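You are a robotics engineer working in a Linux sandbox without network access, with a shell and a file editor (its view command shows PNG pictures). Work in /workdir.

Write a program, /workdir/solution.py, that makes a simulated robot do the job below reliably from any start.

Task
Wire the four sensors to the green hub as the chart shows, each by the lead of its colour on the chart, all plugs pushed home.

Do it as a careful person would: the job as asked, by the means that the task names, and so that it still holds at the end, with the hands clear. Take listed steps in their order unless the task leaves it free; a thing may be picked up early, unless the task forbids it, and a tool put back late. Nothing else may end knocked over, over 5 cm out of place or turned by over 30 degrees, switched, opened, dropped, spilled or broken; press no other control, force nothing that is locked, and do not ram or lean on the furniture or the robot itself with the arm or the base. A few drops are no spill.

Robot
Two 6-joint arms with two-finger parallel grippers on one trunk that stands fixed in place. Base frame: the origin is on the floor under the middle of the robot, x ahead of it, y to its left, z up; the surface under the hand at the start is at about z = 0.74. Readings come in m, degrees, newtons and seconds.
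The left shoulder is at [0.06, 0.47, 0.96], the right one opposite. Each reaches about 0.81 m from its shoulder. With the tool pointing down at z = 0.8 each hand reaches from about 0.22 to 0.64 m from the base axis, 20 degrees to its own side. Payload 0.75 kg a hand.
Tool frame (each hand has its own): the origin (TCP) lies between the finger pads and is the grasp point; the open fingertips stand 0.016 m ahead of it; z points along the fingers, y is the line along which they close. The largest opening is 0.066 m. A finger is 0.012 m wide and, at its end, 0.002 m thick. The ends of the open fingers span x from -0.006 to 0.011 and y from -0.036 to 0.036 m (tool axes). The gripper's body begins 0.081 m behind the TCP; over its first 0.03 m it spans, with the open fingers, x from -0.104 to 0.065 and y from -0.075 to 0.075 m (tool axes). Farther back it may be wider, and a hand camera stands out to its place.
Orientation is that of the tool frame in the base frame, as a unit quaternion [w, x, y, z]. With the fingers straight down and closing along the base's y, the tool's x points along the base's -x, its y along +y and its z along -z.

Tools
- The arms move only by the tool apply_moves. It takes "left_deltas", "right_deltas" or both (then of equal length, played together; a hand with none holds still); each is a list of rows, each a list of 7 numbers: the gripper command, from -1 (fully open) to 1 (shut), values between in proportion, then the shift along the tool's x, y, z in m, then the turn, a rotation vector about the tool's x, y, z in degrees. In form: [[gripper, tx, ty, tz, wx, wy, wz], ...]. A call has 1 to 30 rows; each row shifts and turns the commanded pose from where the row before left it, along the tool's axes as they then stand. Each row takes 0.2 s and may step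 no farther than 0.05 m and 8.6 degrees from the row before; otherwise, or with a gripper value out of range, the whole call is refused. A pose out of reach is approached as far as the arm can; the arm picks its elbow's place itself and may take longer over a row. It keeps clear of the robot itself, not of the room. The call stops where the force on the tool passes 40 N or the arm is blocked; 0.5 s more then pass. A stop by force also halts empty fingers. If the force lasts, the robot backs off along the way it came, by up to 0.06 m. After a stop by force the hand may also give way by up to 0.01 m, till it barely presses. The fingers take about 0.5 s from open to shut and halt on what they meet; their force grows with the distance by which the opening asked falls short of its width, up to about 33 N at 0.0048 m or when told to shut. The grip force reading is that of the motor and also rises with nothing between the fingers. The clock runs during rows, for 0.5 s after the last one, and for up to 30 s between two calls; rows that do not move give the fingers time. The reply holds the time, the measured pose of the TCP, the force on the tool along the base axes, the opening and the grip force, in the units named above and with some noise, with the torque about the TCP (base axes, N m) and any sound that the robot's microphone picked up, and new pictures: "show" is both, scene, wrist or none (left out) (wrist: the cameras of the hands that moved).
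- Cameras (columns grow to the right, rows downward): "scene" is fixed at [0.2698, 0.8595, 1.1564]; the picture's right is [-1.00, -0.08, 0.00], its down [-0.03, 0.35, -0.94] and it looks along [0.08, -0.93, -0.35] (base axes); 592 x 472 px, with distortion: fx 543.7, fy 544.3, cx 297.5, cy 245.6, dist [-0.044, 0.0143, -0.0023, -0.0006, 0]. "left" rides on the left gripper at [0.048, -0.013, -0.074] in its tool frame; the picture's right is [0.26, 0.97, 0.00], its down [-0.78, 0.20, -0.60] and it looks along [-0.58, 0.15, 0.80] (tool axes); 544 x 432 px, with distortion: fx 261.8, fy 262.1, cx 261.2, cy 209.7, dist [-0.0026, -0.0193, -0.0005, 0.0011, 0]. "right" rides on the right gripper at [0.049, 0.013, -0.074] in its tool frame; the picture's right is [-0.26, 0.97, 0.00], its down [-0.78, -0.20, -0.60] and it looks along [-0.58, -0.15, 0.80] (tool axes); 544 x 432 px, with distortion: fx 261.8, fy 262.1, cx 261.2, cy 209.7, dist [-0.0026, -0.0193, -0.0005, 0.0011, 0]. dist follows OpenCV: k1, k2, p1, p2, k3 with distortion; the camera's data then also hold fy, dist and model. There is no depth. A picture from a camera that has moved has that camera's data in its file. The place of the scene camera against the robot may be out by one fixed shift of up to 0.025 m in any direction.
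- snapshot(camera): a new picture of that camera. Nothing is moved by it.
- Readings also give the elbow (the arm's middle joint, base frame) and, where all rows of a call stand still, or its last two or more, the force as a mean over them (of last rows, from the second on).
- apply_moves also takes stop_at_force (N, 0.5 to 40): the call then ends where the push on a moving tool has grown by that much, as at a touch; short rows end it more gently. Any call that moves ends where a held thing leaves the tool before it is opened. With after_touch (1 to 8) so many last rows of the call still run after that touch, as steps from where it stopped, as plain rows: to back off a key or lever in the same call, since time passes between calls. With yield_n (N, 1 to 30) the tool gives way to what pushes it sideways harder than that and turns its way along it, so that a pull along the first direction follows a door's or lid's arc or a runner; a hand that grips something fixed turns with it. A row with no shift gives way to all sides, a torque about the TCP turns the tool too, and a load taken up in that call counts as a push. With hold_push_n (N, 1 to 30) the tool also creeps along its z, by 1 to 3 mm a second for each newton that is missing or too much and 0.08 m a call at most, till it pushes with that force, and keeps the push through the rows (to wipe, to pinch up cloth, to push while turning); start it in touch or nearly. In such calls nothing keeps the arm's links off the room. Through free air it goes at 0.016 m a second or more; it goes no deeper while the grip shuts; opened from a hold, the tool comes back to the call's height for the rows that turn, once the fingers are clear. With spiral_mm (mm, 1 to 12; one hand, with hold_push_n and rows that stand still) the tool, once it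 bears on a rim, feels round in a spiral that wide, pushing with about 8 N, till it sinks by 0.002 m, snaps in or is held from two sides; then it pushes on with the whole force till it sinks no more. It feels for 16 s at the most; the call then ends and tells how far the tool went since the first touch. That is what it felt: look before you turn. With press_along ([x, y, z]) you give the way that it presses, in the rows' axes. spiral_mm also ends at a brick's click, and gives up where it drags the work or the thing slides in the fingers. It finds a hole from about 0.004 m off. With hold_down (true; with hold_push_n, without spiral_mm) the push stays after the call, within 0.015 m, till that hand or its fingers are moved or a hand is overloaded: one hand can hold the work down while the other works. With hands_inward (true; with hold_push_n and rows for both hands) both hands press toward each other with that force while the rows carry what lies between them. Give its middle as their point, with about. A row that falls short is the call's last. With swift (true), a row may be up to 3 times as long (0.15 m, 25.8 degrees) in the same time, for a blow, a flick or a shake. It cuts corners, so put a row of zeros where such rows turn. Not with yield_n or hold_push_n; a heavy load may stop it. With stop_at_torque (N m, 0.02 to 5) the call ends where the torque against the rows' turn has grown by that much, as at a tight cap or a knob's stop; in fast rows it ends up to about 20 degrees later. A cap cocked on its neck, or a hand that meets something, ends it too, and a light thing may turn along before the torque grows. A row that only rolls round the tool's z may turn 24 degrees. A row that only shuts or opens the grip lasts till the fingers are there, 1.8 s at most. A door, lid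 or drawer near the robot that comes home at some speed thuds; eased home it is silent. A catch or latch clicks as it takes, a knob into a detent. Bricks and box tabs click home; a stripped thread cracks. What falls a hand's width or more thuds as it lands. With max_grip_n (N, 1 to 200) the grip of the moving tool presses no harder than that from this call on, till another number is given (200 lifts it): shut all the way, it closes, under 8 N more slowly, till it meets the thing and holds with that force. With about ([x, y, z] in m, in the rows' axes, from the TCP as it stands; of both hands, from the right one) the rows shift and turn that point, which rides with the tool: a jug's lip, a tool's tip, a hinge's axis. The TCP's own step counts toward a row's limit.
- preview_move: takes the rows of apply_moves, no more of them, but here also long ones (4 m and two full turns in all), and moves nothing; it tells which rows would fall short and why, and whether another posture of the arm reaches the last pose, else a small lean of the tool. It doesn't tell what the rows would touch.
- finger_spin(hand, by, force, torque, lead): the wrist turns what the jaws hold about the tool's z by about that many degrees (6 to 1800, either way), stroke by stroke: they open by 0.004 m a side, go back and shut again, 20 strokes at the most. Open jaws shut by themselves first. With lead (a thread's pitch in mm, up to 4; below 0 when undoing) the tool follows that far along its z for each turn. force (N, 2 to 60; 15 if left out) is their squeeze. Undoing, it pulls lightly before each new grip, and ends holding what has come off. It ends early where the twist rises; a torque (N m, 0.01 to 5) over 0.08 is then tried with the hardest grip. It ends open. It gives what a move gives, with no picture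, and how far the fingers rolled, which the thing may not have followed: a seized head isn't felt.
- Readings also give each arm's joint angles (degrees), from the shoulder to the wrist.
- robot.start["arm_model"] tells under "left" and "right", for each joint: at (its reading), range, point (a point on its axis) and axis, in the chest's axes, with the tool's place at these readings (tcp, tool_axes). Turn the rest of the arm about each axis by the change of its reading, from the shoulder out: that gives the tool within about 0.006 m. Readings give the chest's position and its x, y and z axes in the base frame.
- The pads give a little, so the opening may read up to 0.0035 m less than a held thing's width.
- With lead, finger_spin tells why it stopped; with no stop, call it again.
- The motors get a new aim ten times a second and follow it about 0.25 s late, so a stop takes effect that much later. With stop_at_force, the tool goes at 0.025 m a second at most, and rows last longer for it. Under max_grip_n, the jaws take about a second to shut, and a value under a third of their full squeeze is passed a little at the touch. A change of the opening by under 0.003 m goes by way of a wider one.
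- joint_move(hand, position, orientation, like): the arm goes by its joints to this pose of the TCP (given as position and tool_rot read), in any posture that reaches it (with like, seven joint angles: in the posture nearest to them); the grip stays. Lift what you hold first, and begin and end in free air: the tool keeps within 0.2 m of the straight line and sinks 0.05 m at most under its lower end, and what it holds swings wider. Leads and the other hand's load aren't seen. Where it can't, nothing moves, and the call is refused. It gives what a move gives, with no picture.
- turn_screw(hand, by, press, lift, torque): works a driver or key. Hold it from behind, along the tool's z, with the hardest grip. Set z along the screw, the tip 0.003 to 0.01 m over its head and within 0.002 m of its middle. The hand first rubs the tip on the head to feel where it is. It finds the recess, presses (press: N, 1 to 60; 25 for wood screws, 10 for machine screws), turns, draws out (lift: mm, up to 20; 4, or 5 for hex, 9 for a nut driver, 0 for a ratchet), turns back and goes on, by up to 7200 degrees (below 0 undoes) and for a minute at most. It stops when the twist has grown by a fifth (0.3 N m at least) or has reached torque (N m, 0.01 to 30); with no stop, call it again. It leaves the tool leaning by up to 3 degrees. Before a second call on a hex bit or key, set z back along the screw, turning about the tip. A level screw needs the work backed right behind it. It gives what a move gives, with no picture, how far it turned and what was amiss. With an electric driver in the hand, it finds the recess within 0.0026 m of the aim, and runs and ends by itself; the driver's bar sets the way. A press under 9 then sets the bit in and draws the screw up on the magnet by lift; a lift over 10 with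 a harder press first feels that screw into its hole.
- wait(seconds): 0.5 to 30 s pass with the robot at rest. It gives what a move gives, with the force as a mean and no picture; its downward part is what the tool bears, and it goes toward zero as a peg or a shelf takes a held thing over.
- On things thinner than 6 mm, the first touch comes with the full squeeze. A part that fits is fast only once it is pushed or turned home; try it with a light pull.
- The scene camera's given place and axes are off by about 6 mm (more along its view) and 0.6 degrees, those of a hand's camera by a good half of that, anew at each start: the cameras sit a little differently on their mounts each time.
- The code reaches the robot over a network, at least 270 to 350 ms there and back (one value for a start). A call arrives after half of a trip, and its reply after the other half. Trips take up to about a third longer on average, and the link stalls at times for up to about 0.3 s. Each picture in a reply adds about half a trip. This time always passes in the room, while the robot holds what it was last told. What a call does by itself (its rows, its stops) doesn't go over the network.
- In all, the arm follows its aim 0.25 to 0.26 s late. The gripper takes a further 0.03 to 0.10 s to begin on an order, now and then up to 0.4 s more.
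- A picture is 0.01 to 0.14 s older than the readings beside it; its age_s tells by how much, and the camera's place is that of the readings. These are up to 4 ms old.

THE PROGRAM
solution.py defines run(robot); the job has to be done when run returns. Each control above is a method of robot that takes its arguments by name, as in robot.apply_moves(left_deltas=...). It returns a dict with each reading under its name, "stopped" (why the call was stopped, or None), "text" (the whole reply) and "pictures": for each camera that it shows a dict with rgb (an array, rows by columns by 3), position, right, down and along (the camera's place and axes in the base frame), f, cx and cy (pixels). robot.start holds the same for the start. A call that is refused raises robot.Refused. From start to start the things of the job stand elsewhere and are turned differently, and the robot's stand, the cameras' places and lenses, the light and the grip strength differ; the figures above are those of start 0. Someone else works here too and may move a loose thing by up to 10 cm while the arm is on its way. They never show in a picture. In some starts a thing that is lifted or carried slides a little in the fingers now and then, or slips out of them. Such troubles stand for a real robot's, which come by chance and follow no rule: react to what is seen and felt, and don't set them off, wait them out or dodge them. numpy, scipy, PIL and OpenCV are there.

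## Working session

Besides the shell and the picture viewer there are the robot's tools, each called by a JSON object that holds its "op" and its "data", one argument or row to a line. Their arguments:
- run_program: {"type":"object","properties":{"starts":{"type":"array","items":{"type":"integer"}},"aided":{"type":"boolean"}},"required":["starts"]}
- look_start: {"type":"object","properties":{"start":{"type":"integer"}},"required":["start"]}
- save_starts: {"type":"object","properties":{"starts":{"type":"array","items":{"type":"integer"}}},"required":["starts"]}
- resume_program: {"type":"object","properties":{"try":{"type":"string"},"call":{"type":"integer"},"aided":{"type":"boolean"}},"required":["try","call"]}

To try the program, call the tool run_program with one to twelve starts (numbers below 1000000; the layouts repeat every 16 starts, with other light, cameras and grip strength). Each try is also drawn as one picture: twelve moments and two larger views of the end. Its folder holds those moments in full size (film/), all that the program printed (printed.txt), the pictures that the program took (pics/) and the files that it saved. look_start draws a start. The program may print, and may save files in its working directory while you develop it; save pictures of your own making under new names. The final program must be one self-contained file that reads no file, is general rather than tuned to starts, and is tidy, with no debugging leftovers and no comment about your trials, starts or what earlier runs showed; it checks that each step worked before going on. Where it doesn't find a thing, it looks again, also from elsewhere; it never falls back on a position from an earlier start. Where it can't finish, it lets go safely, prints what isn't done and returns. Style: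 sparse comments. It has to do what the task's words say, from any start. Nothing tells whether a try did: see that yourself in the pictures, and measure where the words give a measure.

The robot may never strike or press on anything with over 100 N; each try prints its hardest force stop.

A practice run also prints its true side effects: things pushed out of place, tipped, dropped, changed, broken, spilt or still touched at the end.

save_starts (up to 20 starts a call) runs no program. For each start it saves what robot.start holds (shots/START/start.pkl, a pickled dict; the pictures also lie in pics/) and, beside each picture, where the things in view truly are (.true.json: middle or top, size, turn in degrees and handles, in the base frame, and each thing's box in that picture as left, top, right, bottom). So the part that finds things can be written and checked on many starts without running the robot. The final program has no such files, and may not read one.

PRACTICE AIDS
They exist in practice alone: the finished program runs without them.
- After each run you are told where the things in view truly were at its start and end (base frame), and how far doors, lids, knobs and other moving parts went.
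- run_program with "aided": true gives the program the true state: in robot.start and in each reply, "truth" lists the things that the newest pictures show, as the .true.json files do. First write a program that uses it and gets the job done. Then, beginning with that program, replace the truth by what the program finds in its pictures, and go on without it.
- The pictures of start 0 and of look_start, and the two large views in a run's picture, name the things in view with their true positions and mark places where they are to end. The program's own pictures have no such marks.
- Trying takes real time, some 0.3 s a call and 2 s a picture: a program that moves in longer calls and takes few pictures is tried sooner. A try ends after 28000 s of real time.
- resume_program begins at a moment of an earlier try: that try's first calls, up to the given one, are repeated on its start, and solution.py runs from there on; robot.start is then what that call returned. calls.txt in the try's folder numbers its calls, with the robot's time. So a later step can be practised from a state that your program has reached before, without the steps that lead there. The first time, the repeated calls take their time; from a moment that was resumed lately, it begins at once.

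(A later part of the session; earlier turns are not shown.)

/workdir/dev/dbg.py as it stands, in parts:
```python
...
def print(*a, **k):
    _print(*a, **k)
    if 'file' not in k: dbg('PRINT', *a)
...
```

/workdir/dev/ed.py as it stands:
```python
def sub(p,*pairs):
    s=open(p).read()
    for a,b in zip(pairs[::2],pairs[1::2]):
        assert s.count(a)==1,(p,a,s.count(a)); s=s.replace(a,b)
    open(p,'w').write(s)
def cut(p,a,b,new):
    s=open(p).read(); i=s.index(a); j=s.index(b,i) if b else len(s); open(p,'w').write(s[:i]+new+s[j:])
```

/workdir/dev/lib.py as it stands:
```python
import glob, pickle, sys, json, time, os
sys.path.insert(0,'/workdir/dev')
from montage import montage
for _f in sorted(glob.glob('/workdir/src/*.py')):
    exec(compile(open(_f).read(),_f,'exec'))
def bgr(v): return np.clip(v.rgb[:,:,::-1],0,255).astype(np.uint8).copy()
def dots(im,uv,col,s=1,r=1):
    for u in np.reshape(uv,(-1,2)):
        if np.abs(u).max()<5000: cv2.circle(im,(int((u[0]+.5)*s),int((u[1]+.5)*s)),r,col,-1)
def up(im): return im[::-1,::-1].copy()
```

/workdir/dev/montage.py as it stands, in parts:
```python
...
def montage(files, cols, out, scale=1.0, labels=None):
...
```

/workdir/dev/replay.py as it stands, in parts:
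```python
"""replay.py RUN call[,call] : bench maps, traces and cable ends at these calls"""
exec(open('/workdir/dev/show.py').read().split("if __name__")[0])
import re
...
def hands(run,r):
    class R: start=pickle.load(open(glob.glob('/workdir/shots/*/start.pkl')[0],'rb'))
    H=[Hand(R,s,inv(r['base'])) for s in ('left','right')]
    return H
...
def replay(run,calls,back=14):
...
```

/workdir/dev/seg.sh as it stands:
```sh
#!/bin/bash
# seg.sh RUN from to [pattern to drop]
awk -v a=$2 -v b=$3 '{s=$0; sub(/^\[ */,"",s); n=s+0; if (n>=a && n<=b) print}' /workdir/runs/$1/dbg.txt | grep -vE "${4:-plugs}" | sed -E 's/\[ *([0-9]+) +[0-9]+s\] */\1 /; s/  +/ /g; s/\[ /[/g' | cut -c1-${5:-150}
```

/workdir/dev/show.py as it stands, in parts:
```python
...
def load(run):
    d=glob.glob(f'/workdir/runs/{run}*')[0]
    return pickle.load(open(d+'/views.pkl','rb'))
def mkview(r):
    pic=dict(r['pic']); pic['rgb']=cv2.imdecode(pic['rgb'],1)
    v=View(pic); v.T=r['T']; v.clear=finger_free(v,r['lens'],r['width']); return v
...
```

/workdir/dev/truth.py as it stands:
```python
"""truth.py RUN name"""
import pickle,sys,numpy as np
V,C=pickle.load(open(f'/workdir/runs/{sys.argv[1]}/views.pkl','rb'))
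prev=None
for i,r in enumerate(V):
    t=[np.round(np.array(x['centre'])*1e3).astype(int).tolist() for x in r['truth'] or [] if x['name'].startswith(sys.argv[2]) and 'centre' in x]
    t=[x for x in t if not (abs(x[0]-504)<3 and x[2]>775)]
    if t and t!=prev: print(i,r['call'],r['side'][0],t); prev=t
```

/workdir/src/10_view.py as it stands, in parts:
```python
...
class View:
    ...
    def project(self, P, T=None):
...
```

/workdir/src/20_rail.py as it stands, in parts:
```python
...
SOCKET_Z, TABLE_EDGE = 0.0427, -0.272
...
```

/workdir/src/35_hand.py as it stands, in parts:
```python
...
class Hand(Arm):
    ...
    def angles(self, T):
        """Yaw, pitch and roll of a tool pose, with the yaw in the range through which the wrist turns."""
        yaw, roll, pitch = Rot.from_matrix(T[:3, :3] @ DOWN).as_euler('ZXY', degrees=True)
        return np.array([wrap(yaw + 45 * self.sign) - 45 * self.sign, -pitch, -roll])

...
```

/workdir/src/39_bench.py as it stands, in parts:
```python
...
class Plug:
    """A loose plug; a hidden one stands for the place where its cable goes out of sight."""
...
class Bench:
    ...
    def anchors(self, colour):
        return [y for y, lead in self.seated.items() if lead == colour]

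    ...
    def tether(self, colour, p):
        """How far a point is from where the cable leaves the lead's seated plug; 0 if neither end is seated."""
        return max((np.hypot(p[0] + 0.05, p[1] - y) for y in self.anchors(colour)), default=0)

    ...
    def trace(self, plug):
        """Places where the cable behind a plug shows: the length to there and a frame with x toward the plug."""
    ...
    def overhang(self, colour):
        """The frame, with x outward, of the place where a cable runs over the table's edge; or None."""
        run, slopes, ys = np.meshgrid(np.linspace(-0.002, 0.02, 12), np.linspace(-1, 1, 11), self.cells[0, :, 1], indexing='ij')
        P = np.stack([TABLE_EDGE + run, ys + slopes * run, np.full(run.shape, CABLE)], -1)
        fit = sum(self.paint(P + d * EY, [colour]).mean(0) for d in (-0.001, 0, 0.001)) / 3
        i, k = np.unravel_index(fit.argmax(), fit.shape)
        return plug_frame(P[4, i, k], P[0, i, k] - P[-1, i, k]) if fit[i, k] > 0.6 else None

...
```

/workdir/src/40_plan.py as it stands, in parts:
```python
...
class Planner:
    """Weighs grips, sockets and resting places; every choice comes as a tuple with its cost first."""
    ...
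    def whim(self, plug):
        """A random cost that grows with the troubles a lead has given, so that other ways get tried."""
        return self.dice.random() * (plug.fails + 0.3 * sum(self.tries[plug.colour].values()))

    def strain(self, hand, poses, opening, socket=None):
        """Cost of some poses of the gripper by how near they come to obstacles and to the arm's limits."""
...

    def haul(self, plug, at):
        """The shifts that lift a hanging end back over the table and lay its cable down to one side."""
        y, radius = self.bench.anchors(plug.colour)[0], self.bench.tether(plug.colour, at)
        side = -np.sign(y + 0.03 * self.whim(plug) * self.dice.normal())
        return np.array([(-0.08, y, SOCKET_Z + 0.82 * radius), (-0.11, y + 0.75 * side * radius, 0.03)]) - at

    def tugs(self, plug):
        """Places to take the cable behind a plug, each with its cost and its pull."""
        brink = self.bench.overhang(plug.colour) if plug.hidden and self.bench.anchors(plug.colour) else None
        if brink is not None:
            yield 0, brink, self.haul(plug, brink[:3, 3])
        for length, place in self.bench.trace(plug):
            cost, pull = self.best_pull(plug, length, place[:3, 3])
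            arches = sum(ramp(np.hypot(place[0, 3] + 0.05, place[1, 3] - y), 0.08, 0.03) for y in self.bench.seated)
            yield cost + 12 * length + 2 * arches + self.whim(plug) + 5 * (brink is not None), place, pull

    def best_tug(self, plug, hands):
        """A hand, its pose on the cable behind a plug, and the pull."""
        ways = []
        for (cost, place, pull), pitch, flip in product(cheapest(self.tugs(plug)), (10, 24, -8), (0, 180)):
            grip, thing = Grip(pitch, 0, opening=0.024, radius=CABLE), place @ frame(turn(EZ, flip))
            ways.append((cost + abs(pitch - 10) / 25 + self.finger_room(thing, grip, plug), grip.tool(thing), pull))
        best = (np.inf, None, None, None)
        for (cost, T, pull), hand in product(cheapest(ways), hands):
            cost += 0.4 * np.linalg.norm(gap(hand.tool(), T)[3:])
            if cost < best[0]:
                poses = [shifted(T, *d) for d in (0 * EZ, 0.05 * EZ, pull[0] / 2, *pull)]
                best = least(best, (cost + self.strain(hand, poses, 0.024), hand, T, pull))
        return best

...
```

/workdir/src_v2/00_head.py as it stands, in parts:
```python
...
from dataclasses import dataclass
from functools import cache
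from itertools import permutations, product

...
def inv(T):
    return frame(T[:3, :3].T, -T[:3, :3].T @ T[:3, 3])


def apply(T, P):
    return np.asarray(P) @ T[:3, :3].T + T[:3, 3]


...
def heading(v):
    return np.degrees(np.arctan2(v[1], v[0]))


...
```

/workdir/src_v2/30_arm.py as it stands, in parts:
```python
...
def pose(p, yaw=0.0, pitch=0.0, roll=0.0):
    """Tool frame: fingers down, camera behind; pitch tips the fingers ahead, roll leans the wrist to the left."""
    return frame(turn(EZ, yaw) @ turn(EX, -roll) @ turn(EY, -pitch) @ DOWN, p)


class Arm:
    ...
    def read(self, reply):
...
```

View /workdir/out/a.png

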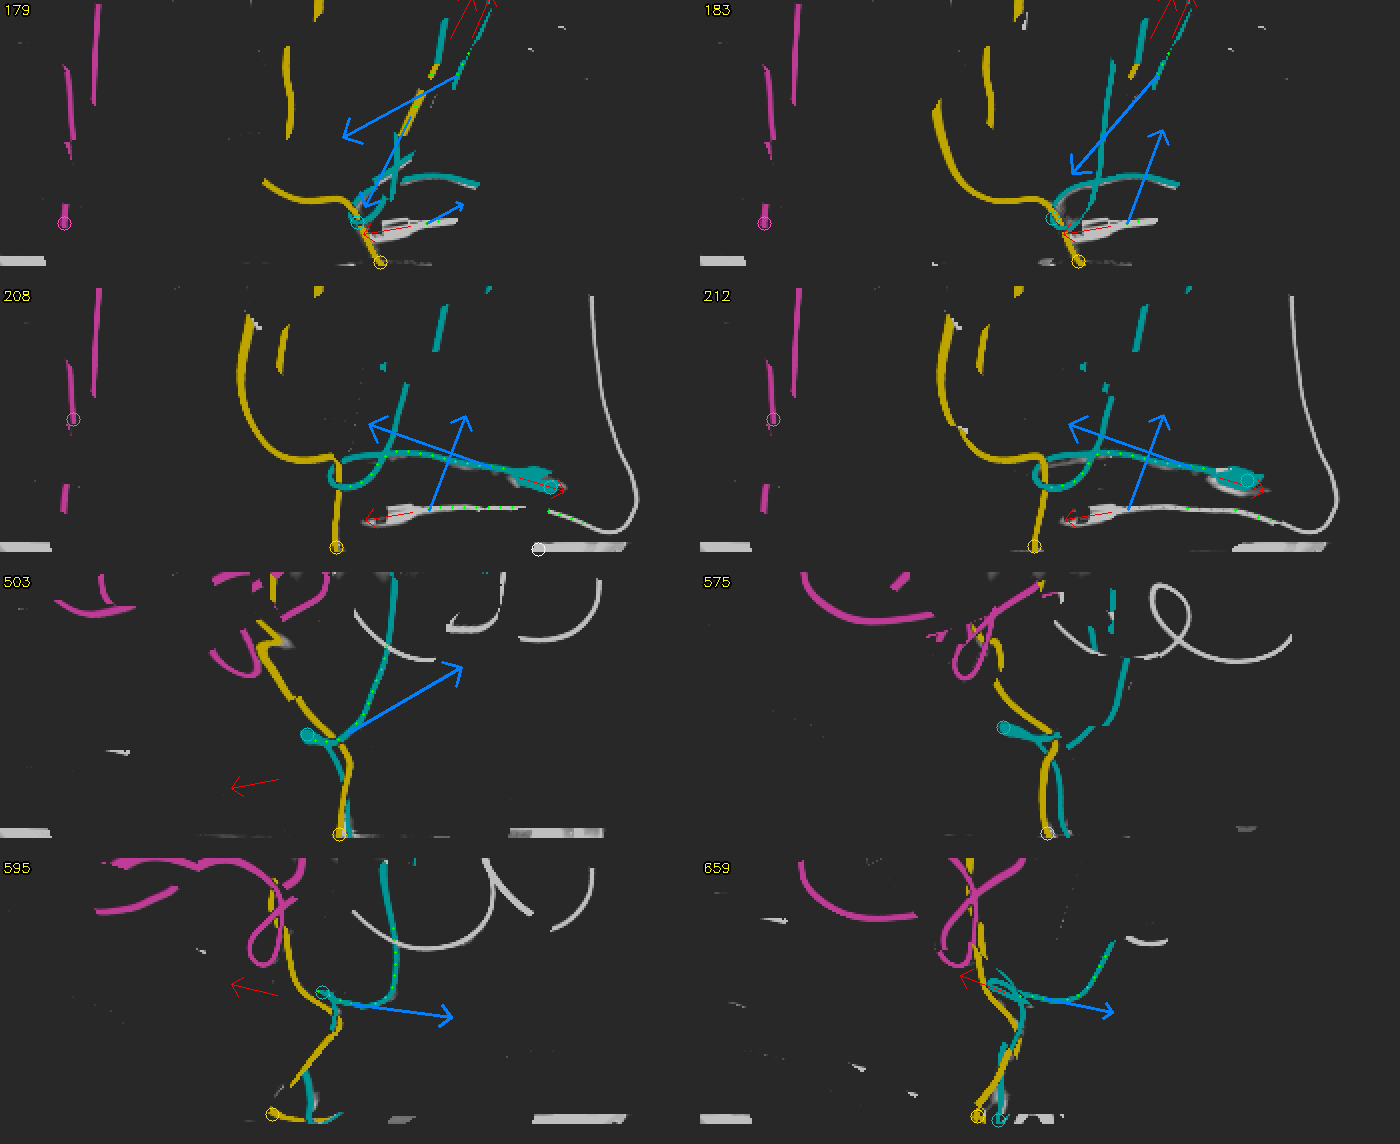

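```bash
cd /workdir && python - <<'E'
src=open('/workdir/dev/replay.py').read()
exec(src[:src.rindex("if __name__")])
for call,b,r in replay('018_start37',[208],back=1):
    pl=Planner(hands('',r),b); h=pl.hands[0]
    for y in (0.255,0.155,0.063,0,-0.063):
        print(y,[(x,p,round(float(pl.strain(h,[pose([x,y,0.24],0,p)],0.024)),1)) for x in (-0.08,-0.1) for p in (0,10,20,30,40)])
    for y in (0.155,0.063,0,-0.063,-0.12):
        print(y,[(p,round(float(pl.strain(h,[pose([-0.11,y,0.045],0,p)],0.024)),1)) for p in (0,10,20,30,40)])
E
dev/seg.sh 018_start37 319 354 "plugs" 130 | grep -vE "view .* corr" | head -40; python dev/truth.py 018_start37 "pink plug" | tail -12 | tr '\n' ';'; python dev/truth.py 018_start37 "black plug" | tail -22 | tr '\n' ';'
```

```text
0.255 [(-0.08, 0, 0.0), (-0.08, 10, 0.0), (-0.08, 20, 0.0), (-0.08, 30, 0.0), (-0.08, 40, 0.0), (-0.1, 0, 0.0), (-0.1, 10, 0.0), (-0.1, 20, 0.0), (-0.1, 30, 0.0), (-0.1, 40, 0.0)]
0.155 [(-0.08, 0, 0.0), (-0.08, 10, 0.0), (-0.08, 20, 0.0), (-0.08, 30, 0.0), (-0.08, 40, 0.0), (-0.1, 0, 0.0), (-0.1, 10, 0.0), (-0.1, 20, 0.0), (-0.1, 30, 0.0), (-0.1, 40, 0.0)]
0.063 [(-0.08, 0, inf), (-0.08, 10, inf), (-0.08, 20, 0.0), (-0.08, 30, 0.0), (-0.08, 40, 0.0), (-0.1, 0, inf), (-0.1, 10, inf), (-0.1, 20, 0.0), (-0.1, 30, 0.0), (-0.1, 40, 0.0)]
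0 [(-0.08, 0, inf), (-0.08, 10, inf), (-0.08, 20, inf), (-0.08, 30, inf), (-0.08, 40, inf), (-0.1, 0, inf), (-0.1, 10, inf), (-0.1, 20, inf), (-0.1, 30, inf), (-0.1, 40, 1.2)]
-0.063 [(-0.08, 0, inf), (-0.08, 10, inf), (-0.08, 20, inf), (-0.08, 30, inf), (-0.08, 40, inf), (-0.1, 0, inf), (-0.1, 10, inf), (-0.1, 20, inf), (-0.1, 30, inf), (-0.1, 40, inf)]
0.155 [(0, 0.0), (10, 0.0), (20, 0.0), (30, 0.0), (40, 0.0)]
0.063 [(0, 0.0), (10, 0.0), (20, 0.0), (30, 0.0), (40, 0.0)]
0 [(0, inf), (10, inf), (20, inf), (30, 1.0), (40, 0.5)]
-0.063 [(0, inf), (10, inf), (20, inf), (30, inf), (40, inf)]
-0.12 [(0, inf), (10, inf), (20, inf), (30, inf), (40, inf)]
319 go [-160. -260.5 140. ] [85. -0. -0.] err [1.2 0.4 2.4] [0.8 0.1 -0.1] F [12.5 6.8 -3.6] w 65.7
319 PLAN tug l pink -274,263 h168 f0H y21 
322 go [-223.2 -310. 242.5] [-0.3 -0. -0. ] err [-1.4 -0.4 1.1] [-0.7 -0.2 0.4] F [0.8 1.8 -7.8] w 65.7
322 tugpose [-259.9 259.6 16.2] [-11.3 -8. 0. ] pull [156. -168. 28.]
323 go [-259.9 259.6 91.2] [-11.3 -8. 0. ] err [0. 0.2 0.9] [0.3 -0.2 -0.5] F [-4.6 7.4 2.6] w 39.8
323 tugpose [-259.8 264. 16.2] [0. -8. -0.] pull [156. -171. 28.]
324 grasp 0.002 w 1.3
325 go [-256.8 264. 37.2] [0. -8. -0.] err [-2.3 0.5 -0.6] [-0.3 0.5 0.5] F [1.4 -1.1 4.8] w 1.3
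326 grasp 0.028 w 28.2
327 go [-258.2 264. 27.2] [0. -8. -0.] err [1. -0.5 0.5] [0.1 -0.3 -0.1] F [2. -2.5 5.6] w 24.3
328 go [-259.8 264. 16.2] [0. -8. -0.] err [-0.5 0.3 0.1] [-0. -0.1 0.3] F [0.8 0.2 8.3] w 24.3
329 grasp 0.001 w 2.3
330 go [-259.8 264. 28.2] [0. -8. -0.] err [0.3 1.3 2.2] [-0.2 -0.2 0.3] F [3.1 -3.3 -8.4] w 2.1
331 go [-103.8 92.9 46. ] [0. -8. -0.] err [1.6 1. -3.5] [-0.3 0. -0.7] F [-15.1 19.3 2.1] w 2.1
332 grasp 0.02 w 20.1
333 go [-98.3 93.2 71.7] [0.6 -8.3 -0.4] err [2.5 2.2 -3.1] [-0.8 -0.2 -0.5] F [-1.1 1.4 -6.2] w 20.1
334 go [-95.8 95.4 90. ] [1. -8. -1.2] err [2.4 2.9 -3.5] [-0.5 -0. -0.5] F [-1.3 1.1 -7.1] w 50.5
334 SEARCH pink 0
334 survey
335 go [-150. 114.4 180. ] [0. 25. -0.] err [-1.1 0.2 3.4] [0.3 -0.2 -0. ] F [9.5 -15.9 0.8] w 65.9
335 PLAN tug r black -276,304 h-92 f0H y-21 
337 go [-221.9 425.8 239.9] [-0.6 -0. -0. ] err [-2.9 -1.7 3.2] [1. -0.9 0.7] F [9.1 -5.8 0.3] w 65.9
337 tugpose [-264.5 -274. 17.6] [0. 10. -0.] pull [156. 182. 28.]
338 go [-264.5 -274. 92.6] [0. 10. -0.] err [0.9 0.1 -2. ] [0.2 0.5 0.4] F [2.2 0.4 7.4] w 39.6
338 tugpose [-259.9 -274.4 16.2] [-11.3 -8. 0. ] pull [156. 181. 28.]
339 grasp 0.002 w 1.5
340 go [-257. -275. 37.2] [-11.3 -8. 0. ] err [-4.3 1.3 -0.9] [-0.1 0.5 -0.4] F [-2.4 -1.9 5.7] w 1.5
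341 grasp 0.028 w 27.3
342 go [-258.8 -276.7 27.2] [-11.3 -8. 0. ] err [2. -0.4 1.4] [-0.2 -0.2 -0. ] F [-0.1 1.5 7.7] w 24.4
343 go [-260.3 -276.4 16.2] [-11.3 -8. 0. ] err [2.9 1.2 0.4] [-0.2 -0.4 -0.1] F [4.6 1.3 6.3] w 24.4
344 grasp 0.001 w 2.2
345 go [-260.3 -276.4 28.2] [-11.3 -8. 0. ] err [3.3 0.7 2.5] [-0.3 -0.8 0.3] F [6.9 3.5 -9.8] w 2.2
346 go [-104.3 -95.6 46. ] [-11.3 -8. 0. ] err [3.2 0. 0.9] [0.2 -0.8 1.2] F [-6.1 -6.8 3.3] w 2.4
347 grasp 0.02 w 20.8
348 go [-97. -96. 76.3] [-12.4 -7.2 0.3] err [2.6 -4.1 -0.7] [0.9 -0.9 1. ] F [-1.9 -1.4 -9. ] w 20.8
349 go [-94.4 -100.1 90. ] [-13.3 -6.3 1.2] err [4.4 -4.3 0.8] [0.8 -1.3 1.1] F [2. 2.1 -7.2] w 50.5
349 SEARCH black 0
349 survey
350 go [-150. -0.4 180. ] [0. 25. -0.] err [0. 1.4 0.7] [0.1 -0.3 -0.2] F [4.4 7.2 -4.6] w 66.2
351 go [-90. -40.5 100. ] [0. 22. -20.] err [-0.4 -1.4 -1.8] [0.1 0.3 0.2] F [1.9 2.9 4.7] w 66.2
26 64 r [[247, 195, 518]];136 330 l [[247, 197, 532]];137 334 l [[395, 297, 748]];138 335 l [[422, 322, 748]];139 338 r [[428, 326, 748]];160 394 l [[428, 325, 800]];161 399 l [[354, -53, 749]];164 409 r [[352, -54, 794]];165 410 r [[450, -40, 784]];166 412 r [[466, -39, 782]];167 415 r [[479, -39, 783]];168 419 r [[490, -38, 784]];34 77 r [[293, -127, 748], [450, -315, 783]];35 79 r [[294, -126, 748], [469, -313, 783]];36 82 r [[294, -126, 748], [479, -314, 783]];37 86 r [[294, -126, 748], [489, -313, 783]];38 95 r [[294, -126, 748]];45 107 r [[294, -124, 748]];47 112 r [[293, -124, 748]];48 116 r [[293, -123, 748]];58 155 l [[293, -124, 748]];62 166 r [[292, -123, 748]];63 170 r [[277, -101, 748]];102 250 r [[274, -102, 747]];107 265 r [[273, -102, 799]];108 269 r [[238, -272, 525]];109 273 l [[247, -321, 518]];141 345 r [[248, -321, 531]];142 349 r [[270, -324, 748]];150 362 r [[269, -324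, 800]];151 364 r [[447, -86, 775]];152 366 r [[468, -80, 784]];153 369 r [[478, -81, 784]];154 373 r [[488, -80, 783]];
```

```bash
cd /workdir && cat > /tmp/e1.py <<'E'
exec(open('/workdir/dev/ed.py').read())
cut('src/40_plan.py','    def haul(self','        for length, place in self.bench.trace(plug):','''    def hauls(self, plug, brink):
        """Ways to lift a hanging end back over the table and to lay its cable down to one side."""
        y, at = self.bench.anchors(plug.colour)[0], brink[:3, 3]
        radius = self.bench.tether(plug.colour, at)
        for side, lean in product((-1, 1), (0, 0.04, 0.08)):
            top = (-0.07, y + side * lean, SOCKET_Z + np.sqrt((0.85 * radius) ** 2 - lean ** 2))
            end = (-0.1, y + 0.75 * side * radius, 0.03)
            yield 4 * max(side * y, 0) + 10 * lean + 0.3 * self.whim(plug), brink, np.array([top, end]) - at

    def tugs(self, plug):
        """Places to take the cable behind a plug, each with its cost and its pull."""
        brink = self.bench.overhang(plug.colour) if plug.hidden and self.bench.anchors(plug.colour) else None
        if brink is not None:
            yield from self.hauls(plug, brink)
''')
E
python /tmp/e1.py
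python - <<'E'
src=open('/workdir/dev/replay.py').read()
exec(src[:src.rindex("if __name__")])
np.set_printoptions(precision=3,suppress=True)
for call,b,r in replay('018_start37',[179,183,208,212,503,575,659]):
    T=b.overhang('yellow'); pl=Planner(hands('',r),b)
    p=Plug('yellow',T,1.2,mkview(r),True); t=time.time()
    c,h,P,pull=pl.best_tug(p,pl.hands)
    print(call,round(c,1), h and h.side, h and (P[:3,3],h.angles(P).round()), h and (np.array(pull)+P[:3,3]).ravel(), round(time.time()-t,1))
E
dev/seg.sh 018_start35 345 392 "plugs" 150 | grep -vE "view .* corr"
```

```text
179 5.5 right (array([-0.265, -0.023,  0.018]), array([22., 10.,  0.])) [-0.069 -0.016  0.239 -0.099 -0.111  0.045] 0.4
183 6.7 right (array([-0.214,  0.014,  0.018]), array([78., 10., -0.])) [-0.156  0.054  0.036 -0.156  0.054  0.018] 0.4
208 0.8 left (array([-0.264,  0.014,  0.018]), array([ 0., 10., -0.])) [-0.068  0.103  0.242 -0.098  0.229  0.045] 0.3
212 6.0 right (array([-0.235,  0.007,  0.018]), array([-11.,  10.,   0.])) [-0.108 -0.019  0.036 -0.108 -0.019  0.018] 0.5
503 6.0 left (array([-0.264,  0.008,  0.018]), array([-11.,  10.,   0.])) [-0.068  0.103  0.243 -0.098  0.23   0.045] 0.7
575 3.5 right (array([-0.264,  0.004,  0.018]), array([11., 10., -0.])) [-0.068 -0.017  0.231 -0.098 -0.105  0.045] 0.5
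659 3.4 right (array([-0.261,  0.067,  0.016]), array([-31.,  -8.,  -0.])) [-0.065 -0.02   0.222 -0.095 -0.102  0.044] 0.5
345 press 8.0 tip [7.7 -0.1 -0.4] F [-25.9 -19.4 4.8]
346 !! snap None
346 press 9.7 tip [10.5 -0.2 -0.6] F [-22.2 -13.4 4. ]
347 press 2.0 tip [10.6 -0.1 -0.6] F [-15.3 -17.2 3.3]
348 grasp 0.024 w 22.9
349 go [-23. -19.9 83.7] [0.4 5.9 -0.2] err [-1.3 1.7 1.1] [-0.3 0.7 0.1] F [-0.7 -1.8 -7.3] w 24.2
350 go [-35. -21. 90.] [60. 15. -0.] err [-1.1 1.5 1.6] [-0.7 -0.1 0.1] F [-11.4 -11.7 1.1] w 60.1
350 INSPECT -0.021 -0.4
351 go [-35. -255. 90.] [60. 15. -0.] err [1.6 1.1 -1.7] [-0.4 -0.2 -0.8] F [-12.4 -3.9 1.4] w 60.1
351 INSPECT -0.255 0.3
352 go [-35. -155. 90.] [60. 15. -0.] err [-0.7 0.9 2.3] [-0.2 -0.6 -0.5] F [-10.4 -6.7 0.3] w 60.1
352 INSPECT -0.155 -0.5
353 go [-35. -63. 90.] [60. 15. -0.] err [-0.9 1. -0.2] [-0.1 0. -0.6] F [-10.7 -10.4 1.3] w 60.1
353 INSPECT -0.063 1.7
353 reseat
354 go [-29.7 -63. 87.9] [0. 10. -0.] err [0.8 -0.2 0.9] [-0. -0.7 -0.5] F [-10.5 -12.3 0.4] w 26.2
355 go [-26.7 -63. 71.1] [0. 10. -0.] err [0.1 1.2 0.3] [-0.1 -0.1 -0.1] F [-9. -9.5 3.5] w 26.2
356 go [-25. -63. 61.3] [0. 10. -0.] err [0.6 -0.5 0.7] [0.3 -0.2 0.1] F [2.6 3.8 5.5] w 26.1
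357 go [-23.6 -63. 53.4] [0. 10. -0.] err [-0.1 0.5 -0.3] [-0.2 0.4 0.4] F [-7.5 -10.2 3.4] w 26.1
358 grasp 0 w 14.1
358 push
359 press 1.0 tip [8.4 -0.2 0.1] F [-14.2 -15. 5.4]
360 press 4.5 tip [8.4 -0.3 -0.3] F [-20.5 -15.4 5.6]
361 press 8.0 tip [10.3 -0.3 -0.7] F [-21.2 -15.1 3.9]
362 press 11.5 tip [10.3 -0.5 -0.7] F [-20.6 -10. 5.5]
363 press 15.0 tip [10.5 -0.5 -0.8] F [-27.7 -13.6 5.9]
364 press 17.2 tip [10.6 -0.6 -0.9] F [-29.7 -11.9 7.4]
365 !! None stopped in row 1 (right hand): the force on the tool passed its limit at 40 N (the readings are from after the stop); the commanded pose i
365 press 18.9 tip [10.5 -0.7 -0.8] F [0.1 2. 1.4]
366 grasp 0.024 w 23.6
367 go [-25.3 -62.9 82.2] [-0.6 9.2 0.2] err [-0.3 -1.4 -3.4] [0.6 0.4 0.3] F [-1.4 -2.5 -7.6] w 23.6
368 go [-35. -63. 90.] [60. 15. -0.] err [0.5 -1.5 -5.3] [-0.3 0.7 0.3] F [-11.3 -10.7 1.6] w 60.0
368 INSPECT -0.063 -0.3
369 go [-35. 21. 90.] [60. 15. -0.] err [-1. -1.6 -0.6] [0.3 0. 0.2] F [-11.1 -14.3 0.4] w 60.0
369 INSPECT 0.021 -0.2
370 go [-35. 63. 90.] [60. 15. -0.] err [0.1 -0.5 -1.8] [0.3 0.1 0.2] F [-13. -18.8 1.2] w 60.0
370 INSPECT 0.063 -0.5
372 go [-121. -319.6 240.1] [-1.5 -0. -0. ] err [-0.7 1.7 6.9] [-1.5 -0.4 -0.6] F [8.4 3.5 -0.6] w 60.0
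373 go [-35. 155. 90.] [-60. 15. -0.] err [-3.5 2.2 -1.2] [0.3 0.1 0.1] F [-11.8 9.6 1. ] w 59.8
373 INSPECT 0.155 0.8
373 reseat
374 go [-35.2 155. 87.4] [0. 18. -0.] err [0.1 -0.4 0.1] [-0.2 -0.1 -0.1] F [-10.2 12.1 1.3] w 25.8
375 go [-30. 155. 71.2] [0. 18. -0.] err [1.3 -0.3 0.4] [0.1 -0.2 -0.4] F [-9.3 10.9 3.4] w 25.8
376 go [-26.9 155. 61.7] [0. 18. -0.] err [0.9 -0.4 0.1] [0.1 -0.4 0.6] F [-8.5 11. 4.2] w 25.8
377 go [-24.4 155. 54.1] [0. 18. -0.] err [-0.7 0. -0.4] [0.2 0.3 -0.9] F [-7.1 9.4 3.3] w 25.8
378 grasp 0 w 13.8
378 push
379 press 1.0 tip [9.3 -0.1 0. ] F [-11. 12. 3.]
380 press 4.5 tip [9.3 -0.1 -0.2] F [-16.9 13.8 3. ]
381 press 8.0 tip [9.6 -0.3 -0.3] F [-13.8 4.8 3.9]
382 press 11.5 tip [11.8 -0.1 -0.3] F [-16.8 5.4 2.6]
383 press 15.0 tip [11.9 -0. -0.4] F [-20.1 5.5 2.7]
384 press 18.5 tip [12. -0.1 -0.3] F [-25.7 6.9 2.3]
385 press 22.0 tip [12.1 -0. -0.4] F [-27.3 4.5 2.4]
386 grasp 0.024 w 24.9
387 go [-17.8 160.1 84.8] [0.2 19. 0.4] err [-1.2 0.7 0.8] [0.3 0.1 -0.4] F [10. -13.1 -6.1] w 23.9
388 go [-35. 255. 90.] [-60. 15. -0.] err [-2. 0.2 0.8] [0.3 0.2 0.1] F [-11.9 8.2 2.5] w 60.2
388 INSPECT 0.255 -0.7
389 go [-35. 155. 90.] [-60. 15. -0.] err [0.2 -0. -0.3] [0. 0.1 -0.1] F [-11.7 10.4 1.1] w 60.2
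389 INSPECT 0.155 -1.4
391 go [-121.2 428. 239.6] [-0.3 -0. -0. ] err [-0.1 0.1 5.4] [0.6 -1.3 -0.6] F [0.8 -0.2 -8.4] w 60.2
392 go [-121. -319.6 240.1] [-1.5 -0. -0. ] err [1. -0.8 1.9] [-0.9 -0.1 0.1] F [0.4 -1.7 5.4] w 60.0
392 END
```

View /workdir/runs/018_start35/film.png

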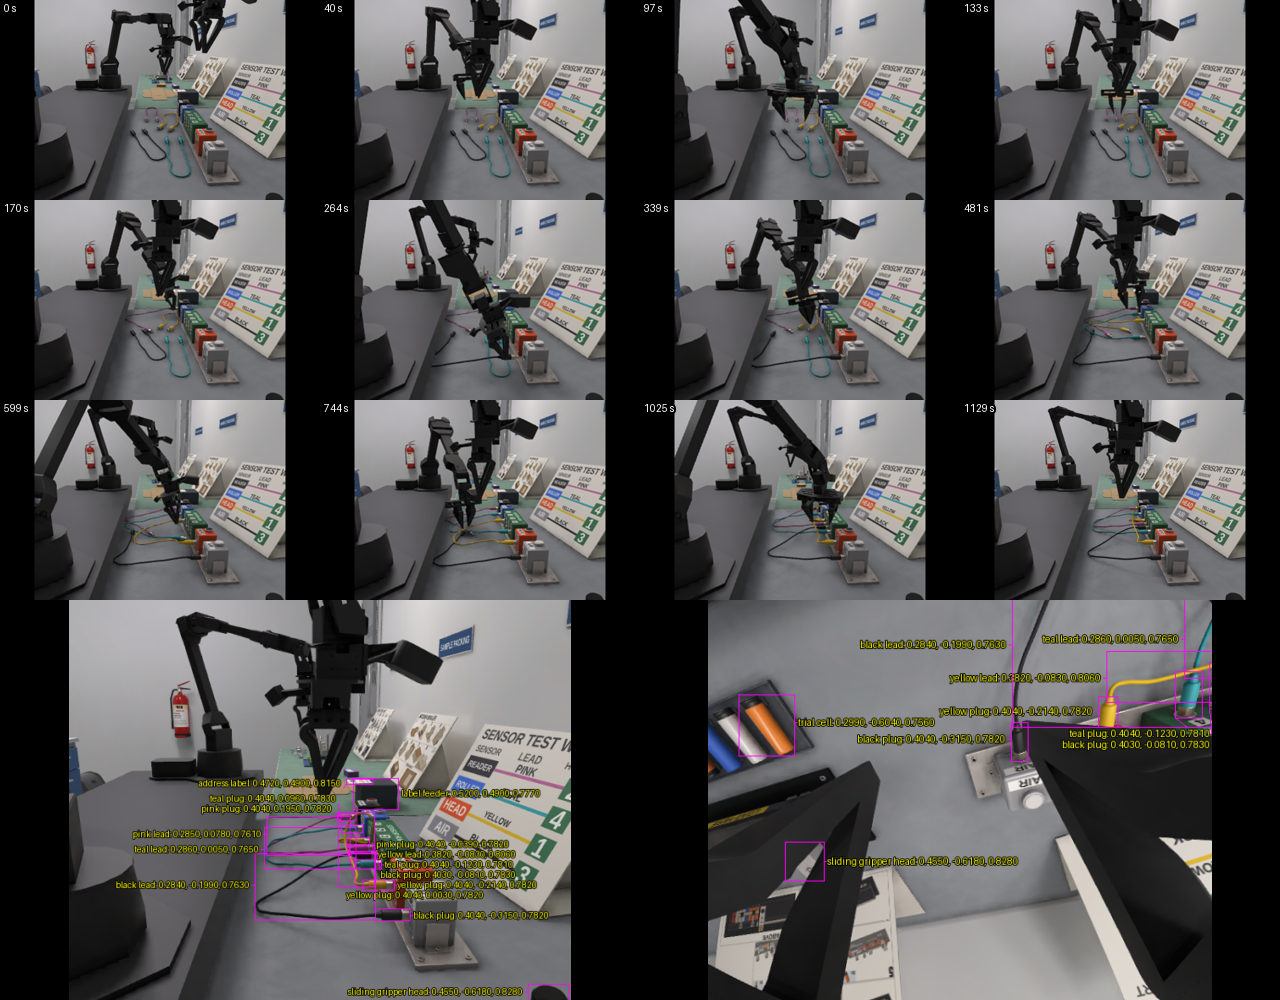

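```bash
cd /workdir && python - <<'E'
exec(open('/workdir/dev/show.py').read().split("if __name__")[0])
ims=[];names=[]
for run in ('018_start35','018_start37'):
    V,C=load(run); n=0
    for k,r in enumerate(V):
        T=r['tool']; yaw=heading(-T[:3,0])
        if T[0,3]<-0.2 and abs(yaw)>75 and T[2,3]>0.06 and n<3 and (n==0 or k>last+8):
            v=mkview(r); im=cv2.imdecode(r['pic']['rgb'],1)[:,:,::-1].copy()
            im=np.clip(255*(im/255.)**0.6,0,255).astype(np.uint8)
            for x,z,c in ((0.15,0.74,(0,0,255)),(0.15,0.76,(0,255,0)),(0.15,0.80,(255,0,0))):
                P=apply(r['base'],[(x,y,z) for y in np.arange(-0.6,0.6,0.02)]); P=P[apply(inv(v.T),P)[:,2]>0.03]
                dots(im,v.project(P),c,r=1)
            ims.append(im); names.append(f'{run[-2:]} {k}'); n+=1; last=k
montage(ims,3,'/workdir/out/a.png',0.9,names)
E
```

```text
(no output)
```

View /workdir/out/a.png

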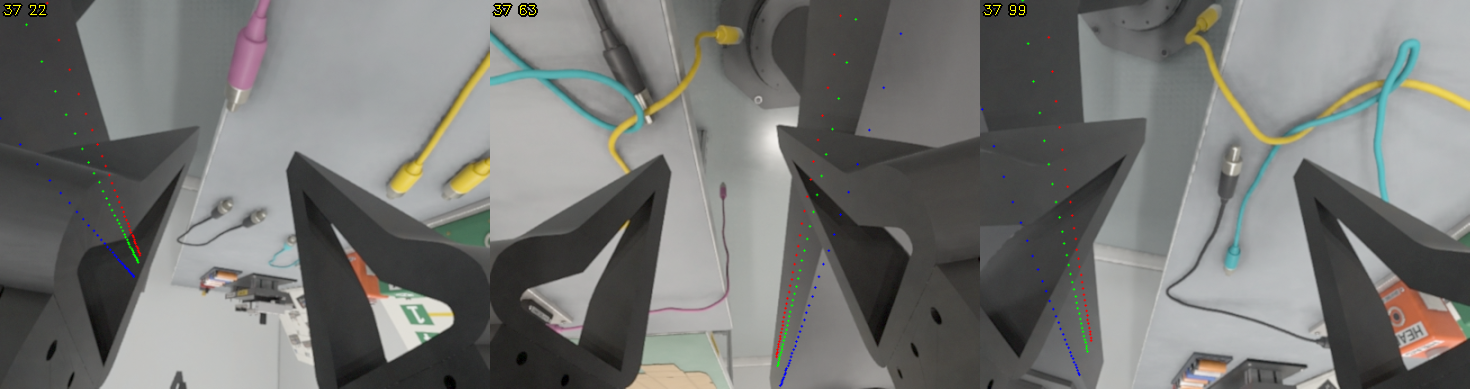

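```bash
cd /workdir && cat > /tmp/e1.py <<'E'
exec(open('/workdir/dev/ed.py').read())
sub('src/40_plan.py','(10, 24, -8), (0, 180)','(10, 2, 24, -8), (0, 180)')
sub('src/00_head.py','from functools import cache\n','')
E
python /tmp/e1.py; grep -n "cache" src/*.py; dev/build.sh dev/dbg.py
```

```text
(no output)
```

{"op": "run_program", "data": {
  "starts": [39,40,41,42,43,44],
  "aided": true
}}

```text
start 39: the program ran to its end; ended at 835 s after 307 calls; force stops 0; side effects: none; picture: runs/019_start39/film.png
truly, at the start (base frame, m): pink lead middle [0.32, 0.261, 0.743]; pink plug middle [0.293, 0.127, 0.748], turned 178.0 degrees; pink plug middle [0.341, 0.126, 0.748], turned 1.0 degrees; teal lead middle [0.404, -0.107, 0.743]; teal plug middle [0.397, 0.029, 0.748], turned 172.0 degrees; teal plug middle [0.444, 0.025, 0.748], turned 165.0 degrees; yellow lead middle [0.468, 0.238, 0.743]; yellow plug middle [0.408, 0.117, 0.748], turned -17.0 degrees; yellow plug middle [0.454, 0.102, 0.748], turned -18.0 degrees; black lead middle [0.362, -0.219, 0.744]; black plug middle [0.313, -0.09, 0.748], turned 13.0 degrees; black plug middle [0.365, -0.083, 0.748], turned -18.0 degrees
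truly, at the end (base frame, m): pink lead middle [0.385, 0.228, 0.761]; pink plug middle [0.504, 0.111, 0.782], turned -94.0 degrees; teal lead middle [0.389, 0.143, 0.766]; teal plug middle [0.503, 0.028, 0.782], turned -103.0 degrees; yellow lead middle [0.387, 0.059, 0.767]; yellow plug middle [0.503, -0.064, 0.782], turned -88.0 degrees; yellow plug middle [0.504, 0.152, 0.781], turned 104.0 degrees; black lead middle [0.385, -0.047, 0.761]; black plug middle [0.504, 0.069, 0.783], turned -156.0 degrees; black plug middle [0.504, -0.165, 0.782], turned 91.0 degrees; trial cell middle [0.399, -0.454, 0.756], turned -90.0 degrees; trial cell middle [0.399, -0.496, 0.756], turned -90.0 degrees; round lot divider middle [0.399, -0.538, 0.756], turned -90.0 degrees; sliding gripper head middle [0.555, -0.468, 0.828], slid to 0.0 (shut 0.0, open 0.149); trial cell middle [0.399, -0.58, 0.756], turned -90.0 degrees; grooved cell tray middle [0.399, -0.58, 0.744], turned -90.0 degrees
truly, parts that move: sliding gripper head slides from 0 (shut) to 149 (open) mm: 0 at the start, 0 to 0 on the way, 0 at the end
the pink plug is no longer where it was seen
the fingers did not close on the pink plug alone
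the pink cable is not where it was seen
All eight plugs are home.

start 40: the program ran to its end; ended at 1025 s after 364 calls; force stops 0; side effects: none; picture: runs/019_start40/film.png
truly, at the start (base frame, m): pink lead middle [0.331, 0.275, 0.743]; pink plug middle [0.291, 0.144, 0.748], turned 173.0 degrees; pink plug middle [0.339, 0.139, 0.748], turned -5.0 degrees; teal lead middle [0.458, -0.249, 0.743]; teal plug middle [0.435, -0.115, 0.748], turned 179.0 degrees; teal plug middle [0.483, -0.115, 0.748], turned 1.0 degrees; yellow lead middle [0.451, 0.168, 0.743]; yellow plug middle [0.363, 0.065, 0.748], turned -31.0 degrees; yellow plug middle [0.404, 0.039, 0.748], turned -32.0 degrees; black lead middle [0.331, -0.229, 0.743]; black plug middle [0.281, -0.102, 0.748], turned -169.0 degrees; black plug middle [0.328, -0.093, 0.748], turned -170.0 degrees
truly, at the end (base frame, m): pink lead middle [0.385, 0.178, 0.762]; pink plug middle [0.504, 0.061, 0.782], turned -80.0 degrees; pink plug middle [0.504, 0.295, 0.782], turned -92.0 degrees; teal lead middle [0.401, 0.055, 0.788]; teal plug middle [0.504, 0.194, 0.782], turned -87.0 degrees; teal plug middle [0.504, -0.023, 0.782], turned 90.0 degrees; yellow lead middle [0.388, 0.008, 0.76]; yellow plug middle [0.503, -0.115, 0.782], turned -90.0 degrees; yellow plug middle [0.504, 0.104, 0.782], turned -98.0 degrees; black lead middle [0.385, -0.098, 0.763]; black plug middle [0.504, 0.02, 0.782], turned -92.0 degrees; black plug middle [0.504, -0.215, 0.782], turned 99.0 degrees; trial cell middle [0.399, -0.504, 0.756], turned -90.0 degrees; trial cell middle [0.399, -0.546, 0.756], turned -90.0 degrees; round lot divider middle [0.399, -0.588, 0.756], turned -90.0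 degrees; sliding gripper head middle [0.555, -0.518, 0.828], slid to 0.0 (shut 0.0, open 0.149)
truly, parts that move: sliding gripper head slides from 0 (shut) to 149 (open) mm: 0 at the start, 0 to 0 on the way, 0 at the end; brown mailer right inner wall turns from 90 (shut) to 0 (open) degrees: -0 at the start, -0 to -0 on the way, -0 at the end
the left hand was stopped: None
the left hand was stopped: None
the teal plug is no longer where it was seen
the black plug is no longer where it was seen
the black plug is no longer where it was seen
the pink plug is no longer where it was seen
All eight plugs are home.

start 41: the program ran to its end; ended at 1153 s after 412 calls; force stops 0; side effects: none; picture: runs/019_start41/film.png
truly, at the start (base frame, m): pink lead middle [0.279, 0.183, 0.743]; pink plug middle [0.301, 0.049, 0.748], turned -161.0 degrees; pink plug middle [0.346, 0.065, 0.748], turned -173.0 degrees; teal lead middle [0.458, -0.12, 0.743]; teal plug middle [0.437, 0.014, 0.748], turned 179.0 degrees; teal plug middle [0.484, 0.014, 0.748], turned 1.0 degrees; yellow lead middle [0.468, 0.293, 0.743]; yellow plug middle [0.403, 0.175, 0.748], turned -22.0 degrees; yellow plug middle [0.447, 0.156, 0.748], turned -23.0 degrees; black lead middle [0.39, -0.14, 0.743]; black plug middle [0.353, -0.009, 0.748], turned -175.0 degrees; black plug middle [0.401, -0.004, 0.748], turned -176.0 degrees; trial cell middle [0.399, -0.504, 0.756], turned -90.0 degrees; sliding gripper head middle [0.555, -0.518, 0.828], slid to 0.0 (shut 0.0, open 0.149); wiring chart middle [0.748, 0.044, 0.873], turned -97.0 degrees; trial cell middle [0.399, -0.546, 0.756], turned -90.0 degrees
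truly, at the end (base frame, m): pink lead middle [0.384, 0.178, 0.761]; pink plug middle [0.504, 0.061, 0.782], turned -93.0 degrees; pink plug middle [0.503, 0.295, 0.782], turned -87.0 degrees; teal lead middle [0.382, 0.087, 0.758]; teal plug middle [0.504, 0.194, 0.782], turned -77.0 degrees; teal plug middle [0.504, -0.022, 0.782], turned 89.0 degrees; yellow lead middle [0.405, -0.004, 0.768]; yellow plug middle [0.504, 0.103, 0.782], turned -96.0 degrees; yellow plug middle [0.504, -0.115, 0.782], turned 94.0 degrees; black lead middle [0.386, -0.089, 0.762]; black plug middle [0.504, 0.019, 0.782], turned -93.0 degrees; black plug middle [0.504, -0.215, 0.782], turned 157.0 degrees; trial cell middle [0.399, -0.504, 0.756], turned -90.0 degrees; trial cell middle [0.399, -0.546, 0.756], turned -90.0 degrees; round lot divider middle [0.399, -0.588, 0.756], turned -90.0 degrees; sliding gripper head middle [0.555, -0.518, 0.828], slid to 0.0 (shut 0.0, open 0.149)
truly, parts that move: sliding gripper head slides from 0 (shut) to 149 (open) mm: 0 at the start, 0 to 0 on the way, 0 at the end; brown mailer right inner wall turns from 90 (shut) to 0 (open) degrees: -0 at the start, -0 to -0 on the way, -0 at the end
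the left hand was stopped: stopped in row 7 (left hand): the held thing left the tool; the commanded pose is now the measured one
the black plug is no longer where it was seen
the teal plug is no longer where it was seen
the yellow plug is not in its socket
All eight plugs are home.

start 42: the program ran to its end; ended at 1037 s after 382 calls; force stops 0; side effects: none; picture: runs/019_start42/film.png
truly, at the start (base frame, m): pink lead middle [0.333, 0.222, 0.743]; pink plug middle [0.307, 0.088, 0.748], turned 179.0 degrees; pink plug middle [0.355, 0.087, 0.748], turned 1.0 degrees; teal lead middle [0.426, -0.108, 0.743]; teal plug middle [0.388, 0.023, 0.748], turned -172.0 degrees; teal plug middle [0.438, 0.029, 0.748], turned 2.0 degrees; yellow lead middle [0.422, 0.285, 0.743]; yellow plug middle [0.401, 0.15, 0.748], turned 8.0 degrees; yellow plug middle [0.449, 0.151, 0.748], turned 2.0 degrees; black lead middle [0.333, -0.133, 0.743]; black plug middle [0.284, -0.001, 0.748], turned -166.0 degrees; black plug middle [0.334, -0.001, 0.748], turned -169.0 degrees
truly, at the end (base frame, m): pink lead middle [0.385, 0.178, 0.762]; pink plug middle [0.504, 0.061, 0.782], turned 88.0 degrees; pink plug middle [0.504, 0.295, 0.781], turned -102.0 degrees; teal lead middle [0.385, 0.066, 0.762]; teal plug middle [0.504, 0.194, 0.782], turned 92.0 degrees; teal plug middle [0.504, -0.022, 0.782], turned 88.0 degrees; yellow lead middle [0.389, 0.015, 0.762]; yellow plug middle [0.504, -0.114, 0.782], turned 91.0 degrees; yellow plug middle [0.504, 0.103, 0.782], turned -92.0 degrees; black lead middle [0.385, -0.099, 0.764]; black plug middle [0.504, 0.019, 0.783], turned -102.0 degrees; black plug middle [0.504, -0.215, 0.782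], turned -96.0 degrees; trial cell middle [0.399, -0.504, 0.756], turned -90.0 degrees; trial cell middle [0.399, -0.546, 0.756], turned -90.0 degrees; round lot divider middle [0.399, -0.588, 0.756], turned -90.0 degrees; sliding gripper head middle [0.555, -0.518, 0.828], slid to 0.0 (shut 0.0, open 0.149)
truly, parts that move: sliding gripper head slides from 0 (shut) to 149 (open) mm: 0 at the start, 0 to 0 on the way, 0 at the end; brown mailer right inner wall turns from 90 (shut) to 0 (open) degrees: -0 at the start, -0 to -0 on the way, -0 at the end
the left hand was stopped: stopped in row 5 (left hand): the held thing left the tool; the commanded pose is now the measured one
the fingers did not close on the black plug alone
the black plug does not sit well in the fingers
All eight plugs are home.

start 43: the program ran to its end; ended at 1541 s after 538 calls; force stops 1, the hardest at 40 N; side effects: none; picture: runs/019_start43/film.png
truly, at the start (base frame, m): pink lead middle [0.375, 0.071, 0.744]; pink plug middle [0.295, -0.042, 0.748], turned 155.0 degrees; pink plug middle [0.34, -0.059, 0.747], turned 159.0 degrees; teal lead middle [0.403, -0.377, 0.743]; teal plug middle [0.404, -0.24, 0.748], turned 169.0 degrees; teal plug middle [0.451, -0.249, 0.748], turned -6.0 degrees; yellow lead middle [0.449, 0.144, 0.745]; yellow plug middle [0.438, 0.011, 0.747], turned 4.0 degrees; yellow plug middle [0.478, 0.01, 0.747], turned 4.0 degrees; black lead middle [0.413, -0.268, 0.744]; black plug middle [0.407, -0.156, 0.748], turned -156.0 degrees; black plug middle [0.451, -0.136, 0.748], turned -159.0 degrees
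truly, at the end (base frame, m): pink lead middle [0.385, 0.025, 0.769]; pink plug middle [0.504, -0.089, 0.783], turned -85.0 degrees; pink plug middle [0.504, 0.145, 0.782], turned -91.0 degrees; teal lead middle [0.409, -0.061, 0.767]; teal plug middle [0.504, 0.045, 0.781], turned -89.0 degrees; teal plug middle [0.504, -0.172, 0.782], turned -75.0 degrees; yellow lead middle [0.403, -0.147, 0.781]; yellow plug middle [0.504, -0.048, 0.782], turned -88.0 degrees; yellow plug middle [0.504, -0.265, 0.782], turned -96.0 degrees; black lead middle [0.398, -0.22, 0.76]; black plug middle [0.504, -0.131, 0.782], turned -109.0 degrees; black plug middle [0.504, -0.365, 0.782], turned 85.0 degrees; trial cell middle [0.399, -0.654, 0.756], turned -90.0 degrees; trial cell middle [0.399, -0.696, 0.756], turned -90.0 degrees; sliding gripper head middle [0.555, -0.668, 0.828], slid to 0.0 (shut 0.0, open 0.149); round lot divider middle [0.399, -0.738, 0.756], turned -90.0 degrees
truly, parts that move: sliding gripper head slides from 0 (shut) to 149 (open) mm: 0 at the start, 0 to 0 on the way, 0 at the end; brown mailer right inner wall turns from 90 (shut) to 0 (open) degrees: -0 at the start, -0 to -0 on the way, -0 at the end; brown mailer right front ear turns from 90 (shut) to 0 (open) degrees: -0 at the start, -0 to -0 on the way, -0 at the end; brown mailer right outer wall turns from 90 (shut) to 0 (open) degrees: -0 at the start, -0 to -0 on the way, -0 at the end; brown mailer right back ear turns from 90 (shut) to 0 (open) degrees: 0 at the start, 0 to 0 on the way, 0 at the end; brown mailer right wall top turns from 90 (shut) to 0 (open) degrees: -0 at the start, -0 to -0 on the way, -0 at the end
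the black plug has slid too far in the fingers
the teal plug is no longer where it was seen
the right hand was stopped: stopped in row 7 (right hand): the held thing left the tool; the commanded pose is now the measured one
the pink plug does not sit well in the fingers
the right hand was stopped: stopped in row 4 (right hand): the force on the tool passed its limit at 40 N (the readings are from after the stop); the commanded pose is now the measured one
the yellow plug is no longer where it was seen
the pink plug is no longer where it was seen
the pink cable is not where it was seen
the pink cable is not where it was seen
the pink cable is not where it was seen
the pink cable is not where it was seen
the pink cable is not where it was seen
the pink plug cannot be gripped where it lies now
the pink cable is not where it was seen
the pink cable is not where it was seen
a cable lies across the pink plug
All eight plugs are home.

start 44: the program ran to its end; ended at 810 s after 284 calls; force stops 0; side effects: none; picture: runs/019_start44/film.png
truly, at the start (base frame, m): pink lead middle [0.271, 0.283, 0.743]; pink plug middle [0.294, 0.148, 0.747], turned -160.0 degrees; pink plug middle [0.339, 0.165, 0.747], turned -160.0 degrees; teal lead middle [0.359, -0.193, 0.744]; teal plug middle [0.403, -0.063, 0.748], turned -25.0 degrees; teal plug middle [0.443, -0.086, 0.747], turned -29.0 degrees; yellow lead middle [0.462, 0.186, 0.743]; yellow plug middle [0.387, 0.074, 0.748], turned -26.0 degrees; yellow plug middle [0.43, 0.052, 0.748], turned -27.0 degrees; black lead middle [0.309, -0.205, 0.744]; black plug middle [0.278, -0.07, 0.748], turned -178.0 degrees; black plug middle [0.322, -0.072, 0.748], turned -176.0 degrees
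truly, at the end (base frame, m): pink lead middle [0.385, 0.127, 0.761]; pink plug middle [0.504, 0.011, 0.782], turned 92.0 degrees; pink plug middle [0.504, 0.245, 0.782], turned -91.0 degrees; teal lead middle [0.415, -0.004, 0.771]; teal plug middle [0.504, 0.144, 0.782], turned 94.0 degrees; teal plug middle [0.503, -0.073, 0.782], turned -91.0 degrees; yellow lead middle [0.391, -0.071, 0.772]; yellow plug middle [0.504, -0.165, 0.782], turned -74.0 degrees; yellow plug middle [0.504, 0.053, 0.782], turned 91.0 degrees; black lead middle [0.387, -0.135, 0.763]; black plug middle [0.503, -0.031, 0.783], turned 101.0 degrees; black plug middle [0.504, -0.265, 0.781], turned -76.0 degrees; trial cell middle [0.399, -0.554, 0.756], turned -90.0 degrees; trial cell middle [0.399, -0.596, 0.756], turned -90.0 degrees; sliding gripper head middle [0.555, -0.568, 0.828], slid to 0.0 (shut 0.0, open 0.149); round lot divider middle [0.399, -0.638, 0.756], turned -90.0 degrees
truly, parts that move: sliding gripper head slides from 0 (shut) to 149 (open) mm: 0 at the start, 0 to 0 on the way, 0 at the end; brown mailer right inner wall turns from 90 (shut) to 0 (open) degrees: -0 at the start, -0 to -0 on the way, -0 at the end; brown mailer right wall top turns from 90 (shut) to 0 (open) degrees: -0 at the start, -0 to -0 on the way, -0 at the end
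the fingers did not close on the teal cable alone
the black plug is no longer where it was seen
All eight plugs are home.
```

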